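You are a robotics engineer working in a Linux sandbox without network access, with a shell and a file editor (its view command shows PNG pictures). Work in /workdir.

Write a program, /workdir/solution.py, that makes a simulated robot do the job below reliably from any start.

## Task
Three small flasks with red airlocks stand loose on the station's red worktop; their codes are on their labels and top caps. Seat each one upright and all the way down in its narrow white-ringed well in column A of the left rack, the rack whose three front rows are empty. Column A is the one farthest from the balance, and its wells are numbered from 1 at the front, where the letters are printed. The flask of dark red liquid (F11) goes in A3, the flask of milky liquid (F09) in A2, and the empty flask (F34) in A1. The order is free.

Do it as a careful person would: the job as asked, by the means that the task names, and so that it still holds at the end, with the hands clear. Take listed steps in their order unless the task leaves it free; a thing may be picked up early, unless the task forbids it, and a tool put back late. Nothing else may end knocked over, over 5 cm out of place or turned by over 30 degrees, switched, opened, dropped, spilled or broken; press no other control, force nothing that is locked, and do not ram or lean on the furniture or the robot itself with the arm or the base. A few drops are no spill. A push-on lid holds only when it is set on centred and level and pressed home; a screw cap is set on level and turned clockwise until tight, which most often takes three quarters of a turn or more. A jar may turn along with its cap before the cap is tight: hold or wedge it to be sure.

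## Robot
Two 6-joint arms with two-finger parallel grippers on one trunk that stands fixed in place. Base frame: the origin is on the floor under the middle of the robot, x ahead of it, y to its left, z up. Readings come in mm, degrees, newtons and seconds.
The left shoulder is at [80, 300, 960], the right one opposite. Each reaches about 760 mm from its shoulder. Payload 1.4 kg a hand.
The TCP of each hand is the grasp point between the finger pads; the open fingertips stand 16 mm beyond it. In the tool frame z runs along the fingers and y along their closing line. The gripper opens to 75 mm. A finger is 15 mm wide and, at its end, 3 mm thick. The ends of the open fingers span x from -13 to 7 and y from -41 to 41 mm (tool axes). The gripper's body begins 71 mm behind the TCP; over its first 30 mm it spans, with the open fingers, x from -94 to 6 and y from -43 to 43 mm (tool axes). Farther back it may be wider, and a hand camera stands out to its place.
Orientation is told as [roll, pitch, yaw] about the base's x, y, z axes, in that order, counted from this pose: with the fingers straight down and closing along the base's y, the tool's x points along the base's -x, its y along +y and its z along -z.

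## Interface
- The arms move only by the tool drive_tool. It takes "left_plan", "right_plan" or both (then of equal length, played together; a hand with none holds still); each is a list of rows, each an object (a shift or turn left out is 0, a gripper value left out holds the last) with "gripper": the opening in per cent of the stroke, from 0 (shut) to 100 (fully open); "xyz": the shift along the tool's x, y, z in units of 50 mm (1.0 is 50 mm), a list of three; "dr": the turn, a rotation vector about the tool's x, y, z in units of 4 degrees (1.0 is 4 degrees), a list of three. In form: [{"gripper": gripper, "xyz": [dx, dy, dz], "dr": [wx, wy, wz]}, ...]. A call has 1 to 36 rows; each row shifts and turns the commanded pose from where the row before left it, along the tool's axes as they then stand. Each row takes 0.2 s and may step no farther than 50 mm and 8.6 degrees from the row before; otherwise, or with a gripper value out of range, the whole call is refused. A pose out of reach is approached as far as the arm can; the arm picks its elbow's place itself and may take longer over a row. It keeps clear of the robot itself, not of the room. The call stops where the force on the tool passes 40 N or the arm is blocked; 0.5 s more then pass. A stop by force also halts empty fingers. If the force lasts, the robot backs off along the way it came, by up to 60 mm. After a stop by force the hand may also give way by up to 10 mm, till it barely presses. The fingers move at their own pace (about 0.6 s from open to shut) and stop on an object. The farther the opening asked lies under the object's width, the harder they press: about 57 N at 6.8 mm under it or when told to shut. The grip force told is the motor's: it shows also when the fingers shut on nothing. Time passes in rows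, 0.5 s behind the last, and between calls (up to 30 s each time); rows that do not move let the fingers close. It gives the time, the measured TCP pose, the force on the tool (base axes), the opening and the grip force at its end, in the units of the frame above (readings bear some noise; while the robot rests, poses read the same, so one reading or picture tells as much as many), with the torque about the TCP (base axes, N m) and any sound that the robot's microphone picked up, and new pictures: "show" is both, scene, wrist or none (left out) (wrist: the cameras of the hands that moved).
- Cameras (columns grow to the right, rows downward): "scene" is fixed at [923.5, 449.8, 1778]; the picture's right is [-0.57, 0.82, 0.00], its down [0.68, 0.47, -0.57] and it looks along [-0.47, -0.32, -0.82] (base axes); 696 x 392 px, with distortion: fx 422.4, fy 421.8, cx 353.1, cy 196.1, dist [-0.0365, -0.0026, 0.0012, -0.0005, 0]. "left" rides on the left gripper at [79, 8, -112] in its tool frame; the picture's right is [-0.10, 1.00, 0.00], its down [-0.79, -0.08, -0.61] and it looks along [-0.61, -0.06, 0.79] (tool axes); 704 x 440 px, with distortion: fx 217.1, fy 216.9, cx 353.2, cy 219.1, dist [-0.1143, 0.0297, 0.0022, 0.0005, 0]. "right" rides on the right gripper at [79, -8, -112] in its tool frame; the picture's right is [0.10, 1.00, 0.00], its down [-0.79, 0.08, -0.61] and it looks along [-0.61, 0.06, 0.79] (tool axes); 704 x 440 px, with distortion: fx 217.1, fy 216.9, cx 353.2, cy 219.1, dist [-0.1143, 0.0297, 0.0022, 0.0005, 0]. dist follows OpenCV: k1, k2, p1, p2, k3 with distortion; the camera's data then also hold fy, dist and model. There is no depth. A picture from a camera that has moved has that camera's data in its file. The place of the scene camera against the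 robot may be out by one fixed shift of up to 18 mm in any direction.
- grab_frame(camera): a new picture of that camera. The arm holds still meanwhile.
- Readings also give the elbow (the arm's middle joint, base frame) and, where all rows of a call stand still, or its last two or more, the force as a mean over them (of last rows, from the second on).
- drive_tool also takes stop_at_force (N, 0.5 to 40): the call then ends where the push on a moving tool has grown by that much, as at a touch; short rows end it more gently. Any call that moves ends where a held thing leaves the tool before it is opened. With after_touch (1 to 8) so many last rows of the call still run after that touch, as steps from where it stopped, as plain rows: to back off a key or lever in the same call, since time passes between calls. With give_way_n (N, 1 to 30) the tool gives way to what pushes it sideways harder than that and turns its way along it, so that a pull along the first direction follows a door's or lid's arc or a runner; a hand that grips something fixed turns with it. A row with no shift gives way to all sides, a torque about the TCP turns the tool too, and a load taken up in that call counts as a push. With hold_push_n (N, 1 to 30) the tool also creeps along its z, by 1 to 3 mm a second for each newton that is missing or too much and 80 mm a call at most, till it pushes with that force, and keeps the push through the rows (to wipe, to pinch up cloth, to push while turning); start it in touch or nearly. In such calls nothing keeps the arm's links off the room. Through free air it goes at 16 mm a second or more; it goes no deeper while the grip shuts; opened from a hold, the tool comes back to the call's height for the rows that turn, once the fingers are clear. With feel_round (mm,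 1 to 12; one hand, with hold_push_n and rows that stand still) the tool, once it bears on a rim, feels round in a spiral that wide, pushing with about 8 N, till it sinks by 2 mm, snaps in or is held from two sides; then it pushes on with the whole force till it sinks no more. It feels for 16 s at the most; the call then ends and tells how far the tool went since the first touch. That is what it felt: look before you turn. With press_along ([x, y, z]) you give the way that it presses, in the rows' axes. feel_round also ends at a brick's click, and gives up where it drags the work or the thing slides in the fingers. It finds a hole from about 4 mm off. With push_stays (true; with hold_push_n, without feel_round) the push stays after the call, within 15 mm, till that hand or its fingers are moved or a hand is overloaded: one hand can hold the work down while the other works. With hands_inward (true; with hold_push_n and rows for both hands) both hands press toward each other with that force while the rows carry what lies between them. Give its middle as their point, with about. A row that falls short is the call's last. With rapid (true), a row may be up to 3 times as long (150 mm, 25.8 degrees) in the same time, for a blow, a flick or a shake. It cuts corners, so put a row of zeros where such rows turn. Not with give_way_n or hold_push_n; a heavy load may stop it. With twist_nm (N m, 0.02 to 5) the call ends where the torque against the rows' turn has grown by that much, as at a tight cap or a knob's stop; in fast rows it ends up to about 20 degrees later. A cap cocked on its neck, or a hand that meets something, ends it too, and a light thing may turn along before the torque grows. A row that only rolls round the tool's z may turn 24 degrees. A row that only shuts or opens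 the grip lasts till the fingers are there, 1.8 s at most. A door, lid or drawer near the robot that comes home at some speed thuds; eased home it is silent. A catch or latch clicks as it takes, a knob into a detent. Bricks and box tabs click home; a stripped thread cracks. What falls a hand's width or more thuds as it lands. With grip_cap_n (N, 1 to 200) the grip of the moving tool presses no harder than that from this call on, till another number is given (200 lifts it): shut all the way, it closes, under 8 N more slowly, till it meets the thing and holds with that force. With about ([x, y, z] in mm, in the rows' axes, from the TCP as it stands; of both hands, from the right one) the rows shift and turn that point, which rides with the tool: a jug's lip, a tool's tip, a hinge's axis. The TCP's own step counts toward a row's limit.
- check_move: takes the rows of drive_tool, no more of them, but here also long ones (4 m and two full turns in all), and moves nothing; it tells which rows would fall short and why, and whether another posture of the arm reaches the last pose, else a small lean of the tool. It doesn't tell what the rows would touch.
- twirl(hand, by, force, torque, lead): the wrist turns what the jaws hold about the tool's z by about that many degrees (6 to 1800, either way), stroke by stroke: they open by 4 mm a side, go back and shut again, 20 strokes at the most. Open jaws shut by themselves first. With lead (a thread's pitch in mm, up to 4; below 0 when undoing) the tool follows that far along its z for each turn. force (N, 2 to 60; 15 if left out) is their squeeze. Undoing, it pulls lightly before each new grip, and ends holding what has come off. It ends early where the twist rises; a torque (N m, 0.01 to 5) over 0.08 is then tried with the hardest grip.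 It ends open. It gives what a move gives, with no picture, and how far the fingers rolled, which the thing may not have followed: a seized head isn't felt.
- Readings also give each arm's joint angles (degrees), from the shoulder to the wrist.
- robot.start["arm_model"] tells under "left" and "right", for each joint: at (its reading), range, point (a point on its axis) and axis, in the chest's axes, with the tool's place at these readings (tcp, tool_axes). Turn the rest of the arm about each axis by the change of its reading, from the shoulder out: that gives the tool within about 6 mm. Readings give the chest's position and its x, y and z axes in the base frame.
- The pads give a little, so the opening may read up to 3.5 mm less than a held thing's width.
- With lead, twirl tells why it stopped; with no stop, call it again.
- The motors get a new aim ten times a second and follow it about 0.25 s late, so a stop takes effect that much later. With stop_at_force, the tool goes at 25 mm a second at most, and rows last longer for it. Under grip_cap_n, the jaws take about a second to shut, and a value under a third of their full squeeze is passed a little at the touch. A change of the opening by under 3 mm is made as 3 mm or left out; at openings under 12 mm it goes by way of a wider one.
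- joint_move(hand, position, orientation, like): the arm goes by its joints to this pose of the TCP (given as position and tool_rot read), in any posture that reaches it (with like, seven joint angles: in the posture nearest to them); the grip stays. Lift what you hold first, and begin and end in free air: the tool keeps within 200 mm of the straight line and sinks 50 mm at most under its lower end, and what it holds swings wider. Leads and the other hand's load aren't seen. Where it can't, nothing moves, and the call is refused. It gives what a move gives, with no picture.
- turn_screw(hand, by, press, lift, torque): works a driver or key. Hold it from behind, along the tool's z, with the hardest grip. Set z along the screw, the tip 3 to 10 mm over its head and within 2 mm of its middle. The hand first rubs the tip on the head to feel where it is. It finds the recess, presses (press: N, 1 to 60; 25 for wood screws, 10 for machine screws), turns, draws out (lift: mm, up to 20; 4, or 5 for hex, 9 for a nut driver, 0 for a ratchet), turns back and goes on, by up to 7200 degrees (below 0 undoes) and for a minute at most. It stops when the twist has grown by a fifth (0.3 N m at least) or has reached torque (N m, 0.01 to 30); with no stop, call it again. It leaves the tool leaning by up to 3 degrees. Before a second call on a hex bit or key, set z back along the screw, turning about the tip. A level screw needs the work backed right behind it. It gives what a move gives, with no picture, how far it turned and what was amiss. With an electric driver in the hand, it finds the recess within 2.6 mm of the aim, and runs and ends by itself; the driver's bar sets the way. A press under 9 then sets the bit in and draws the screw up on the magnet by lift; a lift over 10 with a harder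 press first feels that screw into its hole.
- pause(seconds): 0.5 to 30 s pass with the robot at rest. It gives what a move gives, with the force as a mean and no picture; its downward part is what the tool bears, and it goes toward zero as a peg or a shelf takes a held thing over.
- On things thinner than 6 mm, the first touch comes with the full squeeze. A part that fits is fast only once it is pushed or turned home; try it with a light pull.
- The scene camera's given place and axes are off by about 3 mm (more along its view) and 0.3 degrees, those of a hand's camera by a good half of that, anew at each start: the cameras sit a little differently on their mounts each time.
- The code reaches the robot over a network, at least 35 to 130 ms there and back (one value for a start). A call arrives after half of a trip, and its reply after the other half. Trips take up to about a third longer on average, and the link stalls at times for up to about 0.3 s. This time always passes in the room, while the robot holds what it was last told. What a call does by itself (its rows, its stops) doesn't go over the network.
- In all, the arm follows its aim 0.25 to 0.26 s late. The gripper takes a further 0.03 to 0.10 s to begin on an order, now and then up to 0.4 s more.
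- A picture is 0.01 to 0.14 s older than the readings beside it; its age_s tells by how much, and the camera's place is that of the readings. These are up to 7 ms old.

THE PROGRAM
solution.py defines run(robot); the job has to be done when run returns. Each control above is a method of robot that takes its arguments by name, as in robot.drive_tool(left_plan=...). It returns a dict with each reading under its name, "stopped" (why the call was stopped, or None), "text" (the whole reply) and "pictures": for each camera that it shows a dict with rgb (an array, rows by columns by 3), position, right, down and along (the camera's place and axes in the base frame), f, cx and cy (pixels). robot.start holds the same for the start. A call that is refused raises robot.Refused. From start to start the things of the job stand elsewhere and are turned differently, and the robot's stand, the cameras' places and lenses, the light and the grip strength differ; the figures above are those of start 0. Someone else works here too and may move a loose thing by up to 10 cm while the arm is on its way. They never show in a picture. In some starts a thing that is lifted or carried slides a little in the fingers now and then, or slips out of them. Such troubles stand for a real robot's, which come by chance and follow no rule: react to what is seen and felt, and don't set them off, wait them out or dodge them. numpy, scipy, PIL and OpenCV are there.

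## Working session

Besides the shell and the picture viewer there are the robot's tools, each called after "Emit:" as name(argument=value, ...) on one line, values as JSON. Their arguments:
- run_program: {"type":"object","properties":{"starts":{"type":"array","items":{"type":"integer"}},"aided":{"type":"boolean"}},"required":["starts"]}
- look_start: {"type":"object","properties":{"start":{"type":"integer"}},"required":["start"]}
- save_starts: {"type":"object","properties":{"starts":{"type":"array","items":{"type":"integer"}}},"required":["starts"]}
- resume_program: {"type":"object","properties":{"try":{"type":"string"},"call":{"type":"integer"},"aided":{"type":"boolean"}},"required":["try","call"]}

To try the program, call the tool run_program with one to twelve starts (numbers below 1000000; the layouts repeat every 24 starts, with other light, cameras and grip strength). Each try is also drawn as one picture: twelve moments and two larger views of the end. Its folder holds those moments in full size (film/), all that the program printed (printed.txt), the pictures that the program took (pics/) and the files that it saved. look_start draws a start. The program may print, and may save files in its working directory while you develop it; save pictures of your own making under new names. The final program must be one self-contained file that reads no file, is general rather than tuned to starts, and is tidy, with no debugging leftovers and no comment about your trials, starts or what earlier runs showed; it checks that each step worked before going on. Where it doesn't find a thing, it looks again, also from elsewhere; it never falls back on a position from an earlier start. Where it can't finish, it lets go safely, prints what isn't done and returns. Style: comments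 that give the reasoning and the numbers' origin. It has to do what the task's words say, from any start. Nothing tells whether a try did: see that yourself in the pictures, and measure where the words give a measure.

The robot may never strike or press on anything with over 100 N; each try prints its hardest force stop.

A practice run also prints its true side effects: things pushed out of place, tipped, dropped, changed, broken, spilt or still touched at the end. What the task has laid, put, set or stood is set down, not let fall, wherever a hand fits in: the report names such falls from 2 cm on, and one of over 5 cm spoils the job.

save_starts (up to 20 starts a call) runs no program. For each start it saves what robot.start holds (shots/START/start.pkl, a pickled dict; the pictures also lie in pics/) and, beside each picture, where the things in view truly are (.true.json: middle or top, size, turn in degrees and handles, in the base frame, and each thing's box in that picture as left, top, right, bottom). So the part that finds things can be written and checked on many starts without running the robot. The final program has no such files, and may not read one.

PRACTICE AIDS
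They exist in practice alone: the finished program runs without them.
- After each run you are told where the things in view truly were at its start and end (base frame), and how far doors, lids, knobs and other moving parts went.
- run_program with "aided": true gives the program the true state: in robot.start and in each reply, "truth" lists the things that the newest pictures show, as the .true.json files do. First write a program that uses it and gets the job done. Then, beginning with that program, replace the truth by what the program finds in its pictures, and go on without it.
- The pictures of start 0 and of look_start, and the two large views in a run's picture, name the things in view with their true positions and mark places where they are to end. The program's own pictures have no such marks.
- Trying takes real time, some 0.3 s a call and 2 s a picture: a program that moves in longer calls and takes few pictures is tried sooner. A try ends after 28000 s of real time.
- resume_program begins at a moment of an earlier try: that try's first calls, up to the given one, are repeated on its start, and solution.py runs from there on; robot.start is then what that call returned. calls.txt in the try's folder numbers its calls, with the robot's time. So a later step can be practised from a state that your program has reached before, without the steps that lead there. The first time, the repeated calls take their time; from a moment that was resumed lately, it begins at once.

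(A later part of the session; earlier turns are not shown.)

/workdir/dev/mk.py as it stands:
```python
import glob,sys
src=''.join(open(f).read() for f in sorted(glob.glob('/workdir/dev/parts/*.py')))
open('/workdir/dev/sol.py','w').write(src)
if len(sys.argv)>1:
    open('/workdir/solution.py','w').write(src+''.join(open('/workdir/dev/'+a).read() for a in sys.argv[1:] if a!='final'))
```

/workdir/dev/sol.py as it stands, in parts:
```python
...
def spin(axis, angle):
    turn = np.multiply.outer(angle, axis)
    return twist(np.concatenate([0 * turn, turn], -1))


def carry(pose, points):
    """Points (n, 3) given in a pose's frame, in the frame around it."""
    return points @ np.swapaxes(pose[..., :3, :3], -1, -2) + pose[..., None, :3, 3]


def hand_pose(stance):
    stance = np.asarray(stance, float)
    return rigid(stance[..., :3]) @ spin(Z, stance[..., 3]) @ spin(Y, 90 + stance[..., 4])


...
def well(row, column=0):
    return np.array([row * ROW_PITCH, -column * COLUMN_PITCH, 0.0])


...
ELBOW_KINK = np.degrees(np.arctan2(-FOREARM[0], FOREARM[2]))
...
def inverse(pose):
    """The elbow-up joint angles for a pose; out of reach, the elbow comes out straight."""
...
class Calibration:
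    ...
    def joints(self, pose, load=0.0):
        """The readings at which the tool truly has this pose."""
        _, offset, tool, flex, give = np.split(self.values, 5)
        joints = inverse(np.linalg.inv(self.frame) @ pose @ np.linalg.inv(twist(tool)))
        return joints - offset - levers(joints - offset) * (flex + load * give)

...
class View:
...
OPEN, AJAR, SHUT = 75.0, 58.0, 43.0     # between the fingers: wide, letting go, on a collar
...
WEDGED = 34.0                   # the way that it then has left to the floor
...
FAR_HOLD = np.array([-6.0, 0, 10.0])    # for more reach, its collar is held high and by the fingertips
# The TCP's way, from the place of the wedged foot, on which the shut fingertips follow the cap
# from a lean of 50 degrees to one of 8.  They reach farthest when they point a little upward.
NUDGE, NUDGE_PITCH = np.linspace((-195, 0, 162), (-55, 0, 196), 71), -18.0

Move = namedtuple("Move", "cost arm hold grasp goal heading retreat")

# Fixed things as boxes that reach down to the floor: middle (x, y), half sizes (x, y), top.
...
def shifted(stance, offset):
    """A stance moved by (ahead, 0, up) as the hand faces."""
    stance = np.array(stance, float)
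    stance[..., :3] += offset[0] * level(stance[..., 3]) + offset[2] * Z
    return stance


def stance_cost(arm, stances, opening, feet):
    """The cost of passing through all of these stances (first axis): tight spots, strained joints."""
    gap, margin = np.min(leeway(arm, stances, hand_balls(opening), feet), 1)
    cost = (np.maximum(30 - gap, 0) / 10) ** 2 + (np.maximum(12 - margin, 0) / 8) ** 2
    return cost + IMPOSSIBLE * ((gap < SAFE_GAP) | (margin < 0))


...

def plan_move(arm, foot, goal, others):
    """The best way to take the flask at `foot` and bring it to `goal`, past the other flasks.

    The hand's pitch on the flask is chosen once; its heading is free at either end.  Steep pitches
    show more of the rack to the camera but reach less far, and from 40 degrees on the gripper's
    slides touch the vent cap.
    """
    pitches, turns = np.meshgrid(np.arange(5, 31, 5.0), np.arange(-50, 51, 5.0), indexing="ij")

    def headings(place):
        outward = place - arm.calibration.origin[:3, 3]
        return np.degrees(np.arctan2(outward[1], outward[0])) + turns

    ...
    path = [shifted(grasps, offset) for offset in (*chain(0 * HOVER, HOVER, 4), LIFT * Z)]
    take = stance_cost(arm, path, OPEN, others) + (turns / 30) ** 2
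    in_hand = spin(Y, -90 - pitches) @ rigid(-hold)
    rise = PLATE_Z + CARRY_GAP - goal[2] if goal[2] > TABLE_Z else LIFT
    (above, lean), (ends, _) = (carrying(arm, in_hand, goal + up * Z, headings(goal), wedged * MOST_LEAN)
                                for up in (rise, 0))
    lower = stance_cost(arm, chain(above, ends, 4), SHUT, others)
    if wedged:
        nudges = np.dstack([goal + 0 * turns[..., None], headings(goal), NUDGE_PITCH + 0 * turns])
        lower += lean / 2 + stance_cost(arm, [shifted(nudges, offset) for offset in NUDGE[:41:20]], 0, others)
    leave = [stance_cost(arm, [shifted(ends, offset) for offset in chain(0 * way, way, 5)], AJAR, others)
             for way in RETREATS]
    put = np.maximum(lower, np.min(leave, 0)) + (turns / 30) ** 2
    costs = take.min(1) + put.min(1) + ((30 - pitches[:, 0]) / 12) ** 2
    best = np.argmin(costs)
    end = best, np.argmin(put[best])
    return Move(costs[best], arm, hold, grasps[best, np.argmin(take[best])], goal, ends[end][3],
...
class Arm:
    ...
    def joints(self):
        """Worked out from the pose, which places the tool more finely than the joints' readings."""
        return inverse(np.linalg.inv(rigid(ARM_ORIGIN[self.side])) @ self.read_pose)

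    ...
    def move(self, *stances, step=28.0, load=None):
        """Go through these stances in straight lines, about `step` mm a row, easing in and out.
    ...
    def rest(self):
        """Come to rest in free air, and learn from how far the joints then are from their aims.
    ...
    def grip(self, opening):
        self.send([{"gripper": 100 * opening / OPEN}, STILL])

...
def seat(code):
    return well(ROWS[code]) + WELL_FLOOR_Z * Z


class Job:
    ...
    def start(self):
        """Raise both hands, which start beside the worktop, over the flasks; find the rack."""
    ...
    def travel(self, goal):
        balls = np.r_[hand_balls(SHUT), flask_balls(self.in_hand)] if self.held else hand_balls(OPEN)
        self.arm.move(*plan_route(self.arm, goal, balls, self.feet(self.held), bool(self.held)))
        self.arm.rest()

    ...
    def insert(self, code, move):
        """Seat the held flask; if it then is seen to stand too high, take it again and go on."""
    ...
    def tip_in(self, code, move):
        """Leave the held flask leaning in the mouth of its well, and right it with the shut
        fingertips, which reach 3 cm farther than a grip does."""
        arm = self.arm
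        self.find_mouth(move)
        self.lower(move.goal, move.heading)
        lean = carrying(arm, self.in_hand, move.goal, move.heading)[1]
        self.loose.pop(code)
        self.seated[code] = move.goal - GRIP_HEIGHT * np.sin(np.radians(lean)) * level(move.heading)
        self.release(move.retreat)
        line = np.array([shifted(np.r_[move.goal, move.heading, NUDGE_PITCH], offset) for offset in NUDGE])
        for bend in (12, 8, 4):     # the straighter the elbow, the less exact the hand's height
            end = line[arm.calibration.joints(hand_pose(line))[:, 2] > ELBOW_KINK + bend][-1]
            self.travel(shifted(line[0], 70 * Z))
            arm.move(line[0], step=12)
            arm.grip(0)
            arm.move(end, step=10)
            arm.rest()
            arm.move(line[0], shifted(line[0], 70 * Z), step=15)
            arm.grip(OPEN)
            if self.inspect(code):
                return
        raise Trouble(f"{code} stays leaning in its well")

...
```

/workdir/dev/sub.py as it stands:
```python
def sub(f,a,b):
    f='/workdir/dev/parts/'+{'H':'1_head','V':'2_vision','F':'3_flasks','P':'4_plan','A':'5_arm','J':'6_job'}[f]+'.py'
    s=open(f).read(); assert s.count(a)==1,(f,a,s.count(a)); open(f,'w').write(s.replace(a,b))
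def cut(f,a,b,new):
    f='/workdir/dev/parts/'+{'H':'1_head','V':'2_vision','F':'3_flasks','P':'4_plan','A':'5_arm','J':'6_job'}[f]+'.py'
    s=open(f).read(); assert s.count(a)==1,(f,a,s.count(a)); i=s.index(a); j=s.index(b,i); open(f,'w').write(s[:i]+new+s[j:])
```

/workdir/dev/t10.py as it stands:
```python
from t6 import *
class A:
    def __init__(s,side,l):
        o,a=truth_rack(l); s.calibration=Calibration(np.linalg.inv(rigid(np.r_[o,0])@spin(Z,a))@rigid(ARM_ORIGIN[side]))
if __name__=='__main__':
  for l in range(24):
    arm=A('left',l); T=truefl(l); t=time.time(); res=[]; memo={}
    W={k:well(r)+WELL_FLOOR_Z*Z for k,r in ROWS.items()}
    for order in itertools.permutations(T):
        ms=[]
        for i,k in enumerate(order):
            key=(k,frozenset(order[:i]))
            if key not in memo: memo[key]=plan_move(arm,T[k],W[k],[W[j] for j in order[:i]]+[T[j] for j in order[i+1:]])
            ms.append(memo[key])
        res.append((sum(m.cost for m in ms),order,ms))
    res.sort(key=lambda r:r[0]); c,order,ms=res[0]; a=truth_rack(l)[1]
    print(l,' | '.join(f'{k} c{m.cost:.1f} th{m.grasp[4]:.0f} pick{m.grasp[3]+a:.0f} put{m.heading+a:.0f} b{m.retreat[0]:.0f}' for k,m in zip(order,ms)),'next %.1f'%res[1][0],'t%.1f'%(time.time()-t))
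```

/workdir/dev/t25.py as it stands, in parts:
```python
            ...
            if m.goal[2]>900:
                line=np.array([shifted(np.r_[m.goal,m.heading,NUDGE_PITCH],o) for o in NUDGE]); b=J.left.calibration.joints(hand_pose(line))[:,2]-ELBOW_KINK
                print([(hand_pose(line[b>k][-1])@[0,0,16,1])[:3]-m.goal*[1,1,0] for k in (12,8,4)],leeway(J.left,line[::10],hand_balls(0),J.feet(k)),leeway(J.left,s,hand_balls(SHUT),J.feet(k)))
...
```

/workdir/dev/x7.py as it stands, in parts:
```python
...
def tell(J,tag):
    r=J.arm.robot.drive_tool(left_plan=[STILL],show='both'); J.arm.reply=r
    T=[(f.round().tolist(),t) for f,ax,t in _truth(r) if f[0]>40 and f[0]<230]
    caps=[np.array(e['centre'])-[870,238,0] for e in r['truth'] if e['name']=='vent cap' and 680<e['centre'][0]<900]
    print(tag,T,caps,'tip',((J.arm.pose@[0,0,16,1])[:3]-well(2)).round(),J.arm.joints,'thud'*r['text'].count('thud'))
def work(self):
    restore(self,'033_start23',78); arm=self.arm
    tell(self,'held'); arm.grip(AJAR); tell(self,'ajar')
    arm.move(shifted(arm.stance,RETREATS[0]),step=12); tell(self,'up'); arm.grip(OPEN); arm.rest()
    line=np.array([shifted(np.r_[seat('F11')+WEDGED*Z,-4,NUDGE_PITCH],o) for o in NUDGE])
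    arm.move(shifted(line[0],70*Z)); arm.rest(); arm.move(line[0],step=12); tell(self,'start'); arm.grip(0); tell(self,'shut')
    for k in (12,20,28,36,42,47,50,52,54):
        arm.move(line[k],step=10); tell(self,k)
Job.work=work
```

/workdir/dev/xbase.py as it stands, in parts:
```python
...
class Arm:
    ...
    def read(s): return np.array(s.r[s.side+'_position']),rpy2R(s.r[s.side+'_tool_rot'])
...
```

Emit:
resume_program(try="033_start23", call=78, aided=true)

```text
start 23: the program ran to its end; ended at 134 s after 0 calls; force stops 0; side effects: flask ra4/cap is still touched; picture: runs/034_start23/film.png
truly, at the start (base frame, mm): small fermentation flask middle [493.0, -96.0, 939.0], turned -173.0 degrees; small fermentation flask middle [396.0, 157.0, 939.0], turned 23.0 degrees; small fermentation flask middle [461.0, 296.0, 939.0], turned 152.0 degrees; left rack well A1 top [692.0, 238.0, 893.0], turned -90.0 degrees; airlock middle [456.0, 286.0, 1041.0], turned 152.0 degrees; vent cap middle [456.0, 286.0, 1076.0], turned 152.0 degrees; airlock middle [494.0, -107.0, 1041.0], turned -173.0 degrees; airlock middle [392.0, 167.0, 1044.0], turned 23.0 degrees; vent cap middle [494.0, -107.0, 1077.0], turned -173.0 degrees; left coolant valve middle [670.0, 382.0, 890.0], turned to 0.0 degrees (shut 0.0, open 90.0); vent cap middle [392.0, 167.0, 1082.0], turned 23.0 degrees; balance test key middle [683.0, -491.0, 928.0], slid to -0.0 (shut 0.0, open 2.0); balance log key middle [680.0, -520.0, 916.0], slid to -0.0 (shut 0.0, open 2.0); left rack cable middle [760.0, 352.0, 907.0]; balance middle [795.0, -410.0, 920.0], turned -90.0 degrees
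truly, at the end (base frame, mm): small fermentation flask middle [822.0, 247.0, 1003.0], turned -129.0 degrees; small fermentation flask middle [396.0, 157.0, 939.0], turned 23.0 degrees; small fermentation flask middle [478.0, 53.0, 939.0], turned 127.0 degrees; airlock middle [768.0, 243.0, 1090.0], turned -129.0 degrees; vent cap middle [747.0, 244.0, 1119.0], turned -129.0 degrees; airlock middle [959.0, 237.0, 1076.0], turned 113.0 degrees; vent cap middle [959.0, 237.0, 1113.0], turned 113.0 degrees; left rack cable middle [760.0, 352.0, 907.0]; airlock middle [960.0, 150.0, 1074.0], turned 108.0 degrees; vent cap middle [960.0, 150.0, 1110.0], turned 108.0 degrees; small fermentation flask middle [969.0, 242.0, 972.0], turned 113.0 degrees; small fermentation flask middle [970.0, 153.0, 972.0], turned 108.0 degrees; left coolant valve middle [670.0, 382.0, 890.0], turned to 0.0 degrees (shut 0.0, open 90.0); airlock middle [959.0, 61.0, 1076.0], turned 109.0 degrees; vent cap middle [959.0, 61.0, 1113.0], turned 109.0 degrees; airlock middle [1048.0, 238.0, 1075.0], turned 111.0 degrees
truly, parts that move: left coolant valve turns from 0 (shut) to 90 (open) degrees: 0 at the start, 0 to 0 on the way, 0 at the end; balance test key slides from 0 (shut) to 2 (open) mm: -0 at the start, -0 to -0 on the way, -0 at the end; balance log key slides from 0 (shut) to 2 (open) mm: -0 at the start, -0 to -0 on the way, -0 at the end
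Traceback (most recent call last):
  File "solution.py", line 1381, in run
    try: _run(robot)
         ~~~~^^^^^^^
  File "solution.py", line 1284, in run
    job = Job(robot)
  File "solution.py", line 1378, in __init__
    def __init__(self,robot): _J.append(self); _init(self,robot)
                                               ~~~~~^^^^^^^^^^^^
  File "solution.py", line 917, in __init__
    self.left, self.right = Arm(robot, "left"), Arm(robot, "right")
                            ~~~^^^^^^^^^^^^^^^
  File "solution.py", line 761, in __init__
    self.mount = View(self.reply["pictures"][side], self.read_pose).mount
                      ~~~~~~~~~~~~~~~~~~~~~~^^^^^^
KeyError: 'left'
```

```bash
cd /workdir; cat >> dev/x7.py <<'E'
_init2=Job.__init__
def __init__(self,robot):
    for c in ('left','right'): robot.start['pictures'][c]=robot.grab_frame(camera=c)['pictures'][c]
    _init2(self,robot)
Job.__init__=__init__
E
python dev/mk.py hook.py x7.py
```

```text
(no output)
```

Emit:
resume_program(try="033_start23", call=79, aided=true)

```text
start 23: the program ran to its end; ended at 170 s after 33 calls; force stops 0; side effects: flask ra4/vent is still touched; picture: runs/035_start23/film.png
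truly, at the start (base frame, mm): small fermentation flask middle [493.0, -96.0, 939.0], turned -173.0 degrees; small fermentation flask middle [396.0, 157.0, 939.0], turned 23.0 degrees; small fermentation flask middle [461.0, 296.0, 939.0], turned 152.0 degrees; left rack well A1 top [692.0, 238.0, 893.0], turned -90.0 degrees; airlock middle [456.0, 286.0, 1041.0], turned 152.0 degrees; vent cap middle [456.0, 286.0, 1076.0], turned 152.0 degrees; airlock middle [494.0, -107.0, 1041.0], turned -173.0 degrees; airlock middle [392.0, 167.0, 1044.0], turned 23.0 degrees; vent cap middle [494.0, -107.0, 1077.0], turned -173.0 degrees; left coolant valve middle [670.0, 382.0, 890.0], turned to 0.0 degrees (shut 0.0, open 90.0); vent cap middle [392.0, 167.0, 1082.0], turned 23.0 degrees; balance test key middle [683.0, -491.0, 928.0], slid to -0.0 (shut 0.0, open 2.0); balance log key middle [680.0, -520.0, 916.0], slid to -0.0 (shut 0.0, open 2.0); left rack cable middle [760.0, 352.0, 907.0]; balance middle [795.0, -410.0, 920.0], turned -90.0 degrees
truly, at the end (base frame, mm): small fermentation flask middle [822.0, 247.0, 990.0], turned -125.0 degrees; small fermentation flask middle [396.0, 157.0, 939.0], turned 23.0 degrees; small fermentation flask middle [478.0, 53.0, 939.0], turned 127.0 degrees; vent cap middle [726.0, 242.0, 1089.0], turned -125.0 degrees; airlock middle [752.0, 242.0, 1065.0], turned -125.0 degrees; vent cap middle [959.0, 237.0, 1113.0], turned 113.0 degrees; airlock middle [959.0, 237.0, 1076.0], turned 113.0 degrees; vent cap middle [960.0, 150.0, 1110.0], turned 108.0 degrees; airlock middle [960.0, 150.0, 1074.0], turned 108.0 degrees; left rack cable middle [760.0, 352.0, 907.0]; small fermentation flask middle [969.0, 242.0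, 972.0], turned 113.0 degrees; vent cap middle [959.0, 61.0, 1113.0], turned 109.0 degrees; airlock middle [959.0, 61.0, 1076.0], turned 109.0 degrees; small fermentation flask middle [970.0, 153.0, 972.0], turned 108.0 degrees; vent cap middle [1048.0, 238.0, 1111.0], turned 111.0 degrees; airlock middle [1048.0, 238.0, 1075.0], turned 111.0 degrees
truly, parts that move: left coolant valve turns from 0 (shut) to 90 (open) degrees: 0 at the start, 0 to 0 on the way, 0 at the end; balance test key slides from 0 (shut) to 2 (open) mm: -0 at the start, -0 to -0 on the way, -0 at the end; balance log key slides from 0 (shut) to 2 (open) mm: -0 at the start, -0 to -0 on the way, -0 at the end
held [([185.0, -0.0, 939.0], 37)] [array([-123.,    6., 1119.])] tip [ -74.    6. 1074.] [ -4.5  64.5  35.8 -11.4  -0.7   0.9] 
ajar [([196.0, 2.0, 934.0], 47)] [array([-142.,    4., 1091.])] tip [ -73.    6. 1078.] [ -4.4  65.2  34.  -10.7  -0.6   0.9] 
up [([196.0, 2.0, 934.0], 47)] [array([-142.,    4., 1091.])] tip [-118.    9. 1179.] [-4.3 49.  42.  -2.9 -0.5  0.8] 
start [([196.0, 2.0, 934.0], 47)] [array([-142.,    4., 1091.])] tip [-181.   13. 1104.] [ -4.5  36.7  92.4 -52.   -0.7   0.8] 
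shut [([196.0, 2.0, 934.0], 47)] [array([-142.,    4., 1091.])] tip [-181.   13. 1104.] [ -4.5  36.8  92.4 -52.3  -0.7   0.8] 
12 [([196.0, 2.0, 934.0], 47)] [array([-142.,    4., 1091.])] tip [-157.   11. 1110.] [ -4.5  41.2  83.2 -47.7  -0.8   0.8] 
20 [([196.0, 2.0, 934.0], 47)] [array([-142.,    4., 1091.])] tip [-141.   11. 1114.] [ -4.5  44.6  76.4 -44.3  -0.8   0.8] 
28 [([196.0, 2.0, 934.0], 47)] [array([-142.,    4., 1091.])] tip [-125.    9. 1119.] [ -4.5  48.   69.2 -40.5  -0.8   0.8] 
36 [([196.0, 2.0, 934.0], 47)] [array([-142.,    4., 1091.])] tip [-110.    8. 1123.] [ -4.5  52.1  60.7 -36.   -0.8   0.8] 
42 [([196.0, 2.0, 934.0], 47)] [array([-142.,    4., 1091.])] tip [ -97.    7. 1127.] [ -4.5  55.9  52.7 -32.1  -0.8   0.8] 
47 [([196.0, 2.0, 934.0], 47)] [array([-142.,    4., 1091.])] tip [ -87.    7. 1131.] [ -4.5  59.6  45.1 -28.3  -0.8   0.8] 
50 [([196.0, 2.0, 934.0], 47)] [array([-142.,    4., 1091.])] tip [ -81.    6. 1133.] [ -4.4  62.7  38.6 -25.1  -0.7   0.8] 
52 [([196.0, 2.0, 934.0], 47)] [array([-142.,    4., 1091.])] tip [ -77.    6. 1134.] [ -4.4  64.9  34.  -22.6  -0.7   0.8] 
54 [([197.0, 2.0, 935.0], 47)] [array([-144.,    4., 1089.])] tip [ -72.    6. 1136.] [ -4.5  68.7  27.8 -21.7  -0.8   0.8] 
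NOT DONE: F11 in A3
NOT DONE: F09 in A2
NOT DONE: F34 in A1
```

```bash
cd /workdir/dev; python - <<'E'
from sub import *
cut('P',"# The TCP's way, from the place","\nMove = named",'')
sub('P','def plan_move(','''def nudging(goal, heading, lean):
    """The stance in which the fingertips are at the cap of a flask that leans so in its well.

    The cap swings 185 mm from the rim.  The hand points upward as far as its camera clears the
    plate, since it reaches farthest that way.
    """
    ahead, _, up = carry(spin(Y, -lean), np.array([[13.0, 0, 185]]))[0]
    stance = np.stack(np.broadcast_arrays(*goal, heading, lean / 2 - 28), -1)
    return shifted(stance, (ahead - 48, 0, up + 16))        # the rim, less the fingertips' 16 mm


def plan_move(''')
cut('P',"        nudges = np.dstack","    leave = ",'''        lower += lean / 2 + stance_cost(arm, [nudging(goal, headings(goal), at) for at in (60, 45, 30)], 0, others)
''')
cut('J','        line = np.array([shifted','            arm.grip(OPEN)\n            if self.inspect','''        arc = np.array([nudging(move.goal, move.heading, lean) for lean in np.arange(60, 8, -0.5)])
        for bend in (12, 8, 4):     # the straighter the elbow, the less exact the hand's height
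            path = arc[arm.calibration.joints(hand_pose(arc))[:, 2] > ELBOW_KINK + bend]
            self.travel(shifted(path[0], 120 * Z))
            arm.move(path[0], step=12)
            arm.grip(0)
            arm.move(*path, step=10)
            arm.rest()
            arm.move(*path[::-1], shifted(path[0], 120 * Z), step=15)
''')
s=open('t25.py').read()
s=s.replace("[shifted(np.r_[m.goal,m.heading,NUDGE_PITCH],o) for o in NUDGE]","[nudging(m.goal,m.heading,o) for o in np.arange(60,8,-.5)]"); open('t25.py','w').write(s)
s=open('x7.py').read()
i=s.index("    line=np.array"); j=s.index("Job.work=work")
s=s[:i]+"""    arc=np.array([nudging(seat('F11')+WEDGED*Z,-4,o) for o in np.arange(60,8,-.5)]); path = arc[arm.calibration.joints(hand_pose(arc))[:, 2] > ELBOW_KINK + 12]
    arm.move(shifted(path[0],120*Z)); arm.rest(); arm.move(path[0],step=12); arm.grip(0); tell(self,'shut')
    for a,b in ((0,40),(40,60),(60,75),(75,200)):
        arm.move(*path[a:b],step=10); tell(self,b)
    arm.rest(); tell(self,'rest')
    arm.move(*path[::-1], shifted(path[0], 120 * Z), step=15); tell(self,'end')
"""+s[j:]
open('x7.py','w').write(s)
E
python mk.py hook.py x7.py; python t25.py
```

```text
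left F34 0.1 [-236.    48.  1012.5   -1.3   30. ] [-230. -190.  860.] -25.79215444858565 0.0 [-230.  -190.  1012.5  -25.8   30. ] 9.918470859527588
left F11 26.7 [-202.5 -341.  1022.5  -42.    30. ] [178.   0. 927.] -3.9791239026608736 38.0 [  85.8    6.4 1075.6   -4.    -8. ] 7.683118581771851
[array([ -75.9,    5.3, 1128.6]), array([ -74.4,    5.2, 1129.1]), array([ -72.8,    5.1, 1129.5])] (array([50.9, 48.7, 39.4, 32.3, 29.4, 32. , 35.4, 37.6, 38.8, 38.9, 37.7]), array([ 55.4,  52.5,  48.8,  44.6,  39.6,  33.7,  26.7,  17.8,   5.3, -18.3, -18.3])) (np.float64(10.188348895881063), np.float64(1.296982200140718))
left F09 11.6 [-306.   -70.4 1022.5   -5.4    5. ] [ 89.   0. 927.] 0.5401557567098213 7.0 [  66.7   -0.2 1091.3    0.5   -2. ] 8.814442873001099
[array([ -47.8,   -0.5, 1134.3]), array([ -47.8,   -0.5, 1134.3]), array([ -47.8,   -0.5, 1134.3])] (array([ 91. ,  98.7, 105.7, 109. ,  95. ,  80.9,  67.1,  54.4,  44.3,  39. ,  37.7]), array([45.1, 45.7, 44.2, 42.7, 41.1, 39.6, 38.1, 36.7, 35.4, 34.4, 33.7])) (np.float64(37.67859091688956), np.float64(4.39989189185723))
left F34 2.8 [-230.  -190.  1012.5  -30.8   10. ] [  0.   0. 893.] -5.072332325712436 0.0 [  -0.     0.  1045.5   -5.1   10. ] 0.04524588584899902
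left F34 0.1 [-236.    48.  1012.5   -1.2   30. ] [-230. -190.  860.] -25.754950934857757 0.0 [-230.  -190.  1012.5  -25.8   30. ] 9.643135786056519
left F11 25.2 [-202.5 -341.  1022.5  -42.    30. ] [178.   0. 927.] -3.9512030694224323 37.0 [  87.8    6.2 1076.7   -4.    -7. ] 7.399524688720703
[array([ -71.3,    4.9, 1129.9]), array([ -69.7,    4.8, 1130.3]), array([ -69.7,    4.8, 1130.3])] (array([50.7, 48.7, 39.4, 32.3, 29.4, 32. , 35.4, 37.6, 38.8, 38.9, 37.7]), array([ 55.1,  53.3,  49.8,  45.6,  40.8,  35.2,  28.4,  20.1,   9. , -18.7, -18.7])) (np.float64(13.162752667274617), np.float64(1.0639132842603587))
left F09 11.0 [-306.   -70.4 1022.5   -5.3    5. ] [ 89.   0. 927.] -4.42862279017345 6.0 [  69.1    1.5 1091.2   -4.4   -1. ] 8.482202529907227
[array([ -47.7,    3.7, 1134.3]), array([ -47.7,    3.7, 1134.3]), array([ -47.7,    3.7, 1134.3])] (array([ 91. ,  98.7, 105.7, 108.3,  94.3,  80.3,  66.5,  54. ,  44.1,  39. ,  37.7]), array([43.7, 45.3, 43.8, 42.2, 40.7, 39.1, 37.5, 36.1, 34.7, 33.6, 32.7])) (np.float64(39.59681062584127), np.float64(4.499964633662458))
left F34 2.5 [-230.  -190.  1012.5  -30.8   15. ] [  0.   0. 893.] -5.036932916060887 0.0 [   0.     0.  1045.5   -5.    15. ] 0.04071164131164551
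```

Emit:
resume_program(try="033_start23", call=79, aided=true)

```text
start 23: the program ran to its end; ended at 164 s after 25 calls; force stops 0; side effects: none; picture: runs/036_start23/film.png
truly, at the start (base frame, mm): small fermentation flask middle [493.0, -96.0, 939.0], turned -173.0 degrees; small fermentation flask middle [396.0, 157.0, 939.0], turned 23.0 degrees; small fermentation flask middle [461.0, 296.0, 939.0], turned 152.0 degrees; left rack well A1 top [692.0, 238.0, 893.0], turned -90.0 degrees; airlock middle [456.0, 286.0, 1041.0], turned 152.0 degrees; vent cap middle [456.0, 286.0, 1076.0], turned 152.0 degrees; airlock middle [494.0, -107.0, 1041.0], turned -173.0 degrees; airlock middle [392.0, 167.0, 1044.0], turned 23.0 degrees; vent cap middle [494.0, -107.0, 1077.0], turned -173.0 degrees; left coolant valve middle [670.0, 382.0, 890.0], turned to 0.0 degrees (shut 0.0, open 90.0); vent cap middle [392.0, 167.0, 1082.0], turned 23.0 degrees; balance test key middle [683.0, -491.0, 928.0], slid to -0.0 (shut 0.0, open 2.0); balance log key middle [680.0, -520.0, 916.0], slid to -0.0 (shut 0.0, open 2.0); left rack cable middle [760.0, 352.0, 907.0]; balance middle [795.0, -410.0, 920.0], turned -90.0 degrees
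truly, at the end (base frame, mm): small fermentation flask middle [833.0, 241.0, 999.0], turned -130.0 degrees; small fermentation flask middle [396.0, 157.0, 939.0], turned 23.0 degrees; small fermentation flask middle [478.0, 53.0, 939.0], turned 127.0 degrees; vent cap middle [776.0, 223.0, 1123.0], turned -130.0 degrees; airlock middle [792.0, 226.0, 1092.0], turned -130.0 degrees; vent cap middle [959.0, 237.0, 1113.0], turned 113.0 degrees; airlock middle [959.0, 237.0, 1076.0], turned 113.0 degrees; vent cap middle [960.0, 150.0, 1110.0], turned 108.0 degrees; airlock middle [960.0, 150.0, 1074.0], turned 108.0 degrees; vent cap middle [959.0, 61.0, 1113.0], turned 109.0 degrees; left rack cable middle [760.0, 352.0, 907.0]; airlock middle [959.0, 61.0, 1076.0], turned 109.0 degrees; small fermentation flask middle [969.0, 242.0, 972.0], turned 113.0 degrees; vent cap middle [1048.0, 238.0, 1111.0], turned 111.0 degrees; airlock middle [1048.0, 238.0, 1075.0], turned 111.0 degrees; small fermentation flask middle [970.0, 153.0, 972.0], turned 108.0 degrees
truly, parts that move: left coolant valve turns from 0 (shut) to 90 (open) degrees: 0 at the start, 0 to 0 on the way, 0 at the end; balance test key slides from 0 (shut) to 2 (open) mm: -0 at the start, -0 to -0 on the way, -0 at the end; balance log key slides from 0 (shut) to 2 (open) mm: -0 at the start, -0 to -0 on the way, -0 at the end
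held [([185.0, -0.0, 939.0], 37)] [array([-123.,    6., 1119.])] tip [ -74.    6. 1074.] [ -4.5  64.5  35.8 -11.4  -0.7   0.9] 
ajar [([196.0, 2.0, 934.0], 47)] [array([-142.,    4., 1091.])] tip [ -73.    6. 1078.] [ -4.4  65.2  34.  -10.7  -0.6   0.9] 
up [([196.0, 2.0, 934.0], 47)] [array([-142.,    4., 1091.])] tip [-118.    9. 1177.] [-4.4 49.1 41.9 -2.9 -0.7  0.9] 
shut [([196.0, 2.0, 934.0], 47)] [array([-142.,    4., 1091.])] tip [-186.   13. 1052.] [ -4.5  32.9  89.5 -25.4  -0.7   0.6] 
40 [([193.0, 1.0, 933.0], 38)] [array([-123.,    1., 1107.])] tip [-144.   11. 1104.] [ -4.4  40.7  74.6 -28.3  -0.5   0.7] 
60 [([187.0, 2.0, 930.0], 29)] [array([ -98.,   -4., 1122.])] tip [-117.    9. 1120.] [ -4.5  48.1  62.5 -27.9  -0.9   0.7] 
75 [([187.0, 3.0, 929.0], 29)] [array([ -95.,  -13., 1123.])] tip [ -94.    7. 1130.] [ -4.5  56.2  48.9 -26.   -0.9   0.8] 
200 [([186.0, 2.0, 929.0], 29)] [array([ -94.,  -15., 1123.])] tip [ -66.    5. 1110.] [ -4.5  71.2  25.6 -18.9  -0.9   1. ] 
the left arm stopped: stopped in row 1 (left hand): the arm was blocked; the commanded pose is now the measured one
NOT DONE: F11 in A3
NOT DONE: F09 in A2
NOT DONE: F34 in A1
```

```bash
cd /workdir/dev; python - <<'E'
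s=open('x7.py').read()
i=s.index("    arm.move(shifted(path[0],120*Z))"); j=s.index("Job.work=work")
s=s[:i]+"""    arm.move(shifted(path[0],120*Z)); arm.rest(); arm.move(path[0],step=12); arm.grip(20); tell(self,'shut')
    try: arm.move(*path,step=10)
    except Trouble as t: print(t)
    tell(self,'pushed'); print(arm.aim)
    try: arm.grip(0)
    except Trouble as t: print(t)
    tell(self,'closed')
    arm.move(shifted(path[0], 120 * Z), step=15); tell(self,'end')
"""+s[j:]
open('x7.py','w').write(s)
E
python mk.py hook.py x7.py
```

```text
(no output)
```

Emit:
resume_program(try="033_start23", call=79, aided=true)

```text
start 23: the program ran to its end; ended at 167 s after 24 calls; force stops 0; side effects: none; picture: runs/037_start23/film.png
truly, at the start (base frame, mm): small fermentation flask middle [493.0, -96.0, 939.0], turned -173.0 degrees; small fermentation flask middle [396.0, 157.0, 939.0], turned 23.0 degrees; small fermentation flask middle [461.0, 296.0, 939.0], turned 152.0 degrees; left rack well A1 top [692.0, 238.0, 893.0], turned -90.0 degrees; airlock middle [456.0, 286.0, 1041.0], turned 152.0 degrees; vent cap middle [456.0, 286.0, 1076.0], turned 152.0 degrees; airlock middle [494.0, -107.0, 1041.0], turned -173.0 degrees; airlock middle [392.0, 167.0, 1044.0], turned 23.0 degrees; vent cap middle [494.0, -107.0, 1077.0], turned -173.0 degrees; left coolant valve middle [670.0, 382.0, 890.0], turned to 0.0 degrees (shut 0.0, open 90.0); vent cap middle [392.0, 167.0, 1082.0], turned 23.0 degrees; balance test key middle [683.0, -491.0, 928.0], slid to -0.0 (shut 0.0, open 2.0); balance log key middle [680.0, -520.0, 916.0], slid to -0.0 (shut 0.0, open 2.0); left rack cable middle [760.0, 352.0, 907.0]; balance middle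 [795.0, -410.0, 920.0], turned -90.0 degrees
truly, at the end (base frame, mm): small fermentation flask middle [864.0, 246.0, 972.0], turned -135.0 degrees; small fermentation flask middle [396.0, 157.0, 939.0], turned 23.0 degrees; small fermentation flask middle [478.0, 53.0, 939.0], turned 127.0 degrees; left coolant valve middle [670.0, 382.0, 890.0], turned to 0.0 degrees (shut 0.0, open 90.0); left rack cable middle [760.0, 352.0, 907.0]; airlock middle [392.0, 167.0, 1044.0], turned 23.0 degrees; vent cap middle [392.0, 167.0, 1082.0], turned 23.0 degrees; airlock middle [872.0, 238.0, 1074.0], turned -135.0 degrees; airlock middle [469.0, 46.0, 1041.0], turned 127.0 degrees; vent cap middle [469.0, 46.0, 1076.0], turned 127.0 degrees; vent cap middle [872.0, 238.0, 1110.0], turned -135.0 degrees; airlock middle [959.0, 237.0, 1076.0], turned 113.0 degrees; small fermentation flask middle [969.0, 242.0, 972.0], turned 113.0 degrees; vent cap middle [959.0, 237.0, 1113.0], turned 113.0 degrees; airlock middle [960.0, 150.0, 1074.0], turned 108.0 degrees; small fermentation flask middle [970.0, 153.0, 972.0], turned 108.0 degrees
truly, parts that move: left coolant valve turns from 0 (shut) to 90 (open) degrees: 0 at the start, 0 to 0 on the way, 0 at the end; balance test key slides from 0 (shut) to 2 (open) mm: -0 at the start, -0 to -0 on the way, -0 at the end; balance log key slides from 0 (shut) to 2 (open) mm: -0 at the start, -0 to -0 on the way, -0 at the end
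held [([185.0, -0.0, 939.0], 37)] [array([-123.,    6., 1119.])] tip [ -74.    6. 1074.] [ -4.5  64.5  35.8 -11.4  -0.7   0.9] 
ajar [([196.0, 2.0, 934.0], 47)] [array([-142.,    4., 1091.])] tip [ -73.    6. 1078.] [ -4.4  65.2  34.  -10.7  -0.6   0.9] 
up [([196.0, 2.0, 934.0], 47)] [array([-142.,    4., 1091.])] tip [-119.    9. 1182.] [-4.4 49.1 41.1 -2.1 -0.6  0.8] 
shut [([196.0, 2.0, 934.0], 47)] [array([-142.,    4., 1091.])] tip [-187.   13. 1054.] [ -4.6  32.6  89.6 -25.3  -0.8   0.8] 
the left arm stopped: stopped in row 20 (left hand): the arm was blocked; the commanded pose is now the measured one
pushed [([180.0, 0.0, 893.0], 0)] [array([   2.,    0., 1110.])] tip [ -60.    4. 1083.] [ -4.5  74.7  21.2 -14.5  -0.6   0.7] 
[ -4.5  71.8  25.  -17.4  -0.6   0.7]
the left arm stopped: stopped in row 2 (left hand): the arm was blocked; the commanded pose is now the measured one
closed [([180.0, 0.0, 893.0], 0)] [array([   2.,    0., 1110.])] tip [ -63.    4. 1103.] [ -4.5  74.4  20.  -15.8  -0.6   0.7] 
the left arm stopped: stopped in row 13 (left hand): the arm was blocked; the commanded pose is now the measured one
NOT DONE: F11 in A3
NOT DONE: F09 in A2
NOT DONE: F34 in A1
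```

```bash
cd /workdir; python - <<'E'
import pickle,sys,numpy as np
sys.path.insert(0,'dev'); from sol import *
np.set_printoptions(precision=1,suppress=True)
L=pickle.load(open('runs/037_start23/log.pkl','rb'))
for e in L[-5:]:
    print(e['n'],'q',e['q'],'aim',e['aim'],'cmd',inverse(e['cmd']),e['cmd'][:3,3],'trim',e['trim'],e['r']['left_joint angles'],e['r']['left_position'],e['r']['left_ft_force'],e['r']['stopped'],e['r']['time_s']); print('   ',[l for l in e['r']['text'].split('\n') if not l.startswith(('left_','right_','chest','time'))])
E
tail -12 runs/037_start23/calls.txt
```

```text
11 q [ -4.6  32.5  89.2 -24.7  -0.7   0.8] aim [ -4.6  33.4  89.3 -24.7  -0.7   0.6] cmd [ -4.6  33.4  89.7 -25.6  -0.5   0.6] [634.  -49.2  61.5] trim [ 0.1 -0.5 -0.1 -0.3  0.2 -0. ] [4.6, 32.5, 0.0, 89.2, -24.8, 90.6, -0.7] [693.2, 251.4, 1031.6] [-1.0, -0.1, 2.5] None 150.1
    ["left joints allow a turn about the tool's z of: [110.0, -110.0]"]
2 q [ -4.6  32.6  89.6 -25.3  -0.8   0.8] aim [ -4.6  33.4  89.3 -24.7  -0.7   0.6] cmd [ -4.6  33.4  89.7 -25.6  -0.5   0.6] [634.  -49.2  61.5] trim [ 0.1 -0.5 -0.1 -0.3  0.2 -0. ] [4.6, 32.7, 0.0, 89.5, -25.3, 90.7, -0.8] [693.1, 251.6, 1029.7] [-0.8, 0.7, 1.6] None 151.4
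    ["left joints allow a turn about the tool's z of: [110.0, -110.0]"]
20 q [ -4.5  71.9  24.9 -17.4  -0.6   0.7] aim [ -4.5  71.8  25.  -17.4  -0.6   0.7] cmd [ -4.4  71.3  24.9 -17.7  -0.4   0.7] [762.4 -56.4 122.4] trim [ 0.1 -0.5 -0.1 -0.3  0.2 -0. ] [4.5, 72.3, 0.0, 24.2, -17.1, 90.6, -0.7] [823.6, 242.4, 1073.2] [0.8, -0.4, 0.7] None 158.0
    ['stops so far: 1']
2 q [ -4.5  74.8  19.2 -14.8  -0.6   0.7] aim [ -4.5  73.   21.3 -17.   -0.6   0.7] cmd [ -4.4  72.5  21.3 -17.3  -0.5   0.7] [762.  -57.  137.2] trim [ 0.1 -0.5 -0.1 -0.3  0.2 -0. ] [4.6, 74.7, 0.0, 19.5, -14.9, 90.7, -0.7] [825.6, 241.4, 1072.8] [2.4, -0.7, -1.9] None 161.7
    ['stops so far: 3']
13 q [-4.4 26.4 71.6 -4.4 -0.4  0.6] aim [-4.4 26.3 69.7 -2.1 -0.4  0.6] cmd [-4.2 25.9 69.6 -2.5 -0.2  0.6] [620.8 -45.  217.2] trim [ 0.1 -0.5 -0.1 -0.3  0.2 -0. ] [4.4, 26.4, 0.0, 71.5, -4.4, 90.4, -0.6] [683.7, 253.9, 1163.3] [-2.2, 1.1, -4.0] None 166.9
    ['stops so far: 4']
92 147.3 s drive_tool
93 150.1 s drive_tool
94 151.4 s drive_tool
95 152.2 s drive_tool
96 157.2 s drive_tool
97 158.0 s joint_move
98 159.3 s drive_tool
99 160.9 s drive_tool
100 161.7 s joint_move
101 162.4 s drive_tool
102 166.1 s drive_tool
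103 166.9 s joint_move
```

```bash
cd /workdir/dev; python - <<'E'
s=open('x7.py').read()
i=s.index("    try: arm.move(*path,step=10)"); j=s.index("Job.work=work")
s=s[:i]+"""    b=arm.calibration.joints(hand_pose(arc))[:, 2]-ELBOW_KINK; first=0
    for bend in (30,26,23,20,18,16,14):
        last=(b>bend).sum()
        arm.move(*arc[first:last],step=10); first=last-1
        tell(self,bend)
    arm.move(shifted(path[0], 120 * Z), step=15); tell(self,'end')
"""+s[j:]
open('x7.py','w').write(s)
E
python mk.py hook.py x7.py
```

```text
(no output)
```

Emit:
resume_program(try="033_start23", call=79, aided=true)

```text
start 23: the program ran to its end; ended at 174 s after 32 calls; force stops 0; side effects: none; picture: runs/038_start23/film.png
truly, at the start (base frame, mm): small fermentation flask middle [493.0, -96.0, 939.0], turned -173.0 degrees; small fermentation flask middle [396.0, 157.0, 939.0], turned 23.0 degrees; small fermentation flask middle [461.0, 296.0, 939.0], turned 152.0 degrees; left rack well A1 top [692.0, 238.0, 893.0], turned -90.0 degrees; airlock middle [456.0, 286.0, 1041.0], turned 152.0 degrees; vent cap middle [456.0, 286.0, 1076.0], turned 152.0 degrees; airlock middle [494.0, -107.0, 1041.0], turned -173.0 degrees; airlock middle [392.0, 167.0, 1044.0], turned 23.0 degrees; vent cap middle [494.0, -107.0, 1077.0], turned -173.0 degrees; left coolant valve middle [670.0, 382.0, 890.0], turned to 0.0 degrees (shut 0.0, open 90.0); vent cap middle [392.0, 167.0, 1082.0], turned 23.0 degrees; balance test key middle [683.0, -491.0, 928.0], slid to -0.0 (shut 0.0, open 2.0); balance log key middle [680.0, -520.0, 916.0], slid to -0.0 (shut 0.0, open 2.0); left rack cable middle [760.0, 352.0, 907.0]; balance middle [795.0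, -410.0, 920.0], turned -90.0 degrees
truly, at the end (base frame, mm): small fermentation flask middle [854.0, 249.0, 974.0], turned -135.0 degrees; small fermentation flask middle [396.0, 157.0, 939.0], turned 23.0 degrees; small fermentation flask middle [478.0, 53.0, 939.0], turned 127.0 degrees; vent cap middle [823.0, 249.0, 1108.0], turned -135.0 degrees; airlock middle [833.0, 247.0, 1074.0], turned -135.0 degrees; left rack cable middle [760.0, 352.0, 907.0]; left coolant valve middle [670.0, 382.0, 890.0], turned to 0.0 degrees (shut 0.0, open 90.0); vent cap middle [469.0, 46.0, 1076.0], turned 127.0 degrees; vent cap middle [392.0, 167.0, 1082.0], turned 23.0 degrees; airlock middle [392.0, 167.0, 1044.0], turned 23.0 degrees; airlock middle [469.0, 46.0, 1041.0], turned 127.0 degrees; airlock middle [959.0, 237.0, 1076.0], turned 113.0 degrees; vent cap middle [959.0, 237.0, 1113.0], turned 113.0 degrees; airlock middle [960.0, 150.0, 1074.0], turned 108.0 degrees; vent cap middle [960.0, 150.0, 1110.0], turned 108.0 degrees; small fermentation flask middle [969.0, 242.0, 972.0], turned 113.0 degrees
truly, parts that move: left coolant valve turns from 0 (shut) to 90 (open) degrees: 0 at the start, 0 to 0 on the way, 0 at the end; balance test key slides from 0 (shut) to 2 (open) mm: -0 at the start, -0 to -0 on the way, -0 at the end; balance log key slides from 0 (shut) to 2 (open) mm: -0 at the start, -0 to -0 on the way, -0 at the end
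held [([185.0, -0.0, 939.0], 37)] [array([-123.,    6., 1119.])] tip [ -74.    6. 1074.] [ -4.5  64.5  35.8 -11.4  -0.7   0.9] 
ajar [([196.0, 2.0, 934.0], 47)] [array([-142.,    4., 1091.])] tip [ -73.    6. 1078.] [ -4.4  65.2  34.  -10.7  -0.6   0.9] 
up [([196.0, 2.0, 934.0], 47)] [array([-142.,    4., 1091.])] tip [-119.    9. 1181.] [-4.4 49.  41.5 -2.4 -0.6  0.9] 
shut [([196.0, 2.0, 934.0], 47)] [array([-142.,    4., 1091.])] tip [-186.   13. 1054.] [ -4.6  32.7  89.5 -25.3  -0.6   0.6] 
30 [([185.0, 0.0, 925.0], 21)] [array([ -73.,    4., 1130.])] tip [ -88.    6. 1133.] [ -4.5  58.7  44.4 -25.   -0.7   0.7] 
26 [([192.0, -1.0, 898.0], 16)] [array([ -47.,   11., 1108.])] tip [ -84.    6. 1133.] [ -4.5  61.   41.1 -25.   -0.8   0.8] 
23 [([192.0, -1.0, 898.0], 16)] [array([ -47.,   11., 1108.])] tip [ -81.    6. 1136.] [ -4.5  62.6  38.2 -24.2  -0.8   0.8] 
20 [([192.0, -1.0, 898.0], 16)] [array([ -47.,   11., 1108.])] tip [ -77.    5. 1139.] [ -4.5  65.1  33.4 -22.7  -0.8   0.8] 
18 [([192.0, -1.0, 898.0], 16)] [array([ -47.,   11., 1108.])] tip [ -75.    5. 1140.] [ -4.5  67.1  29.7 -21.7  -0.9   0.8] 
16 [([192.0, -1.0, 898.0], 16)] [array([ -47.,   11., 1108.])] tip [ -73.    5. 1135.] [ -4.5  68.   28.5 -20.9  -0.8   0.8] 
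14 [([192.0, -1.0, 898.0], 16)] [array([ -47.,   11., 1108.])] tip [ -68.    5. 1118.] [ -4.5  70.6  25.9 -19.6  -0.8   0.8] 
the left arm stopped: stopped in row 12 (left hand): the arm was blocked; the commanded pose is now the measured one
NOT DONE: F11 in A3
NOT DONE: F09 in A2
NOT DONE: F34 in A1
```

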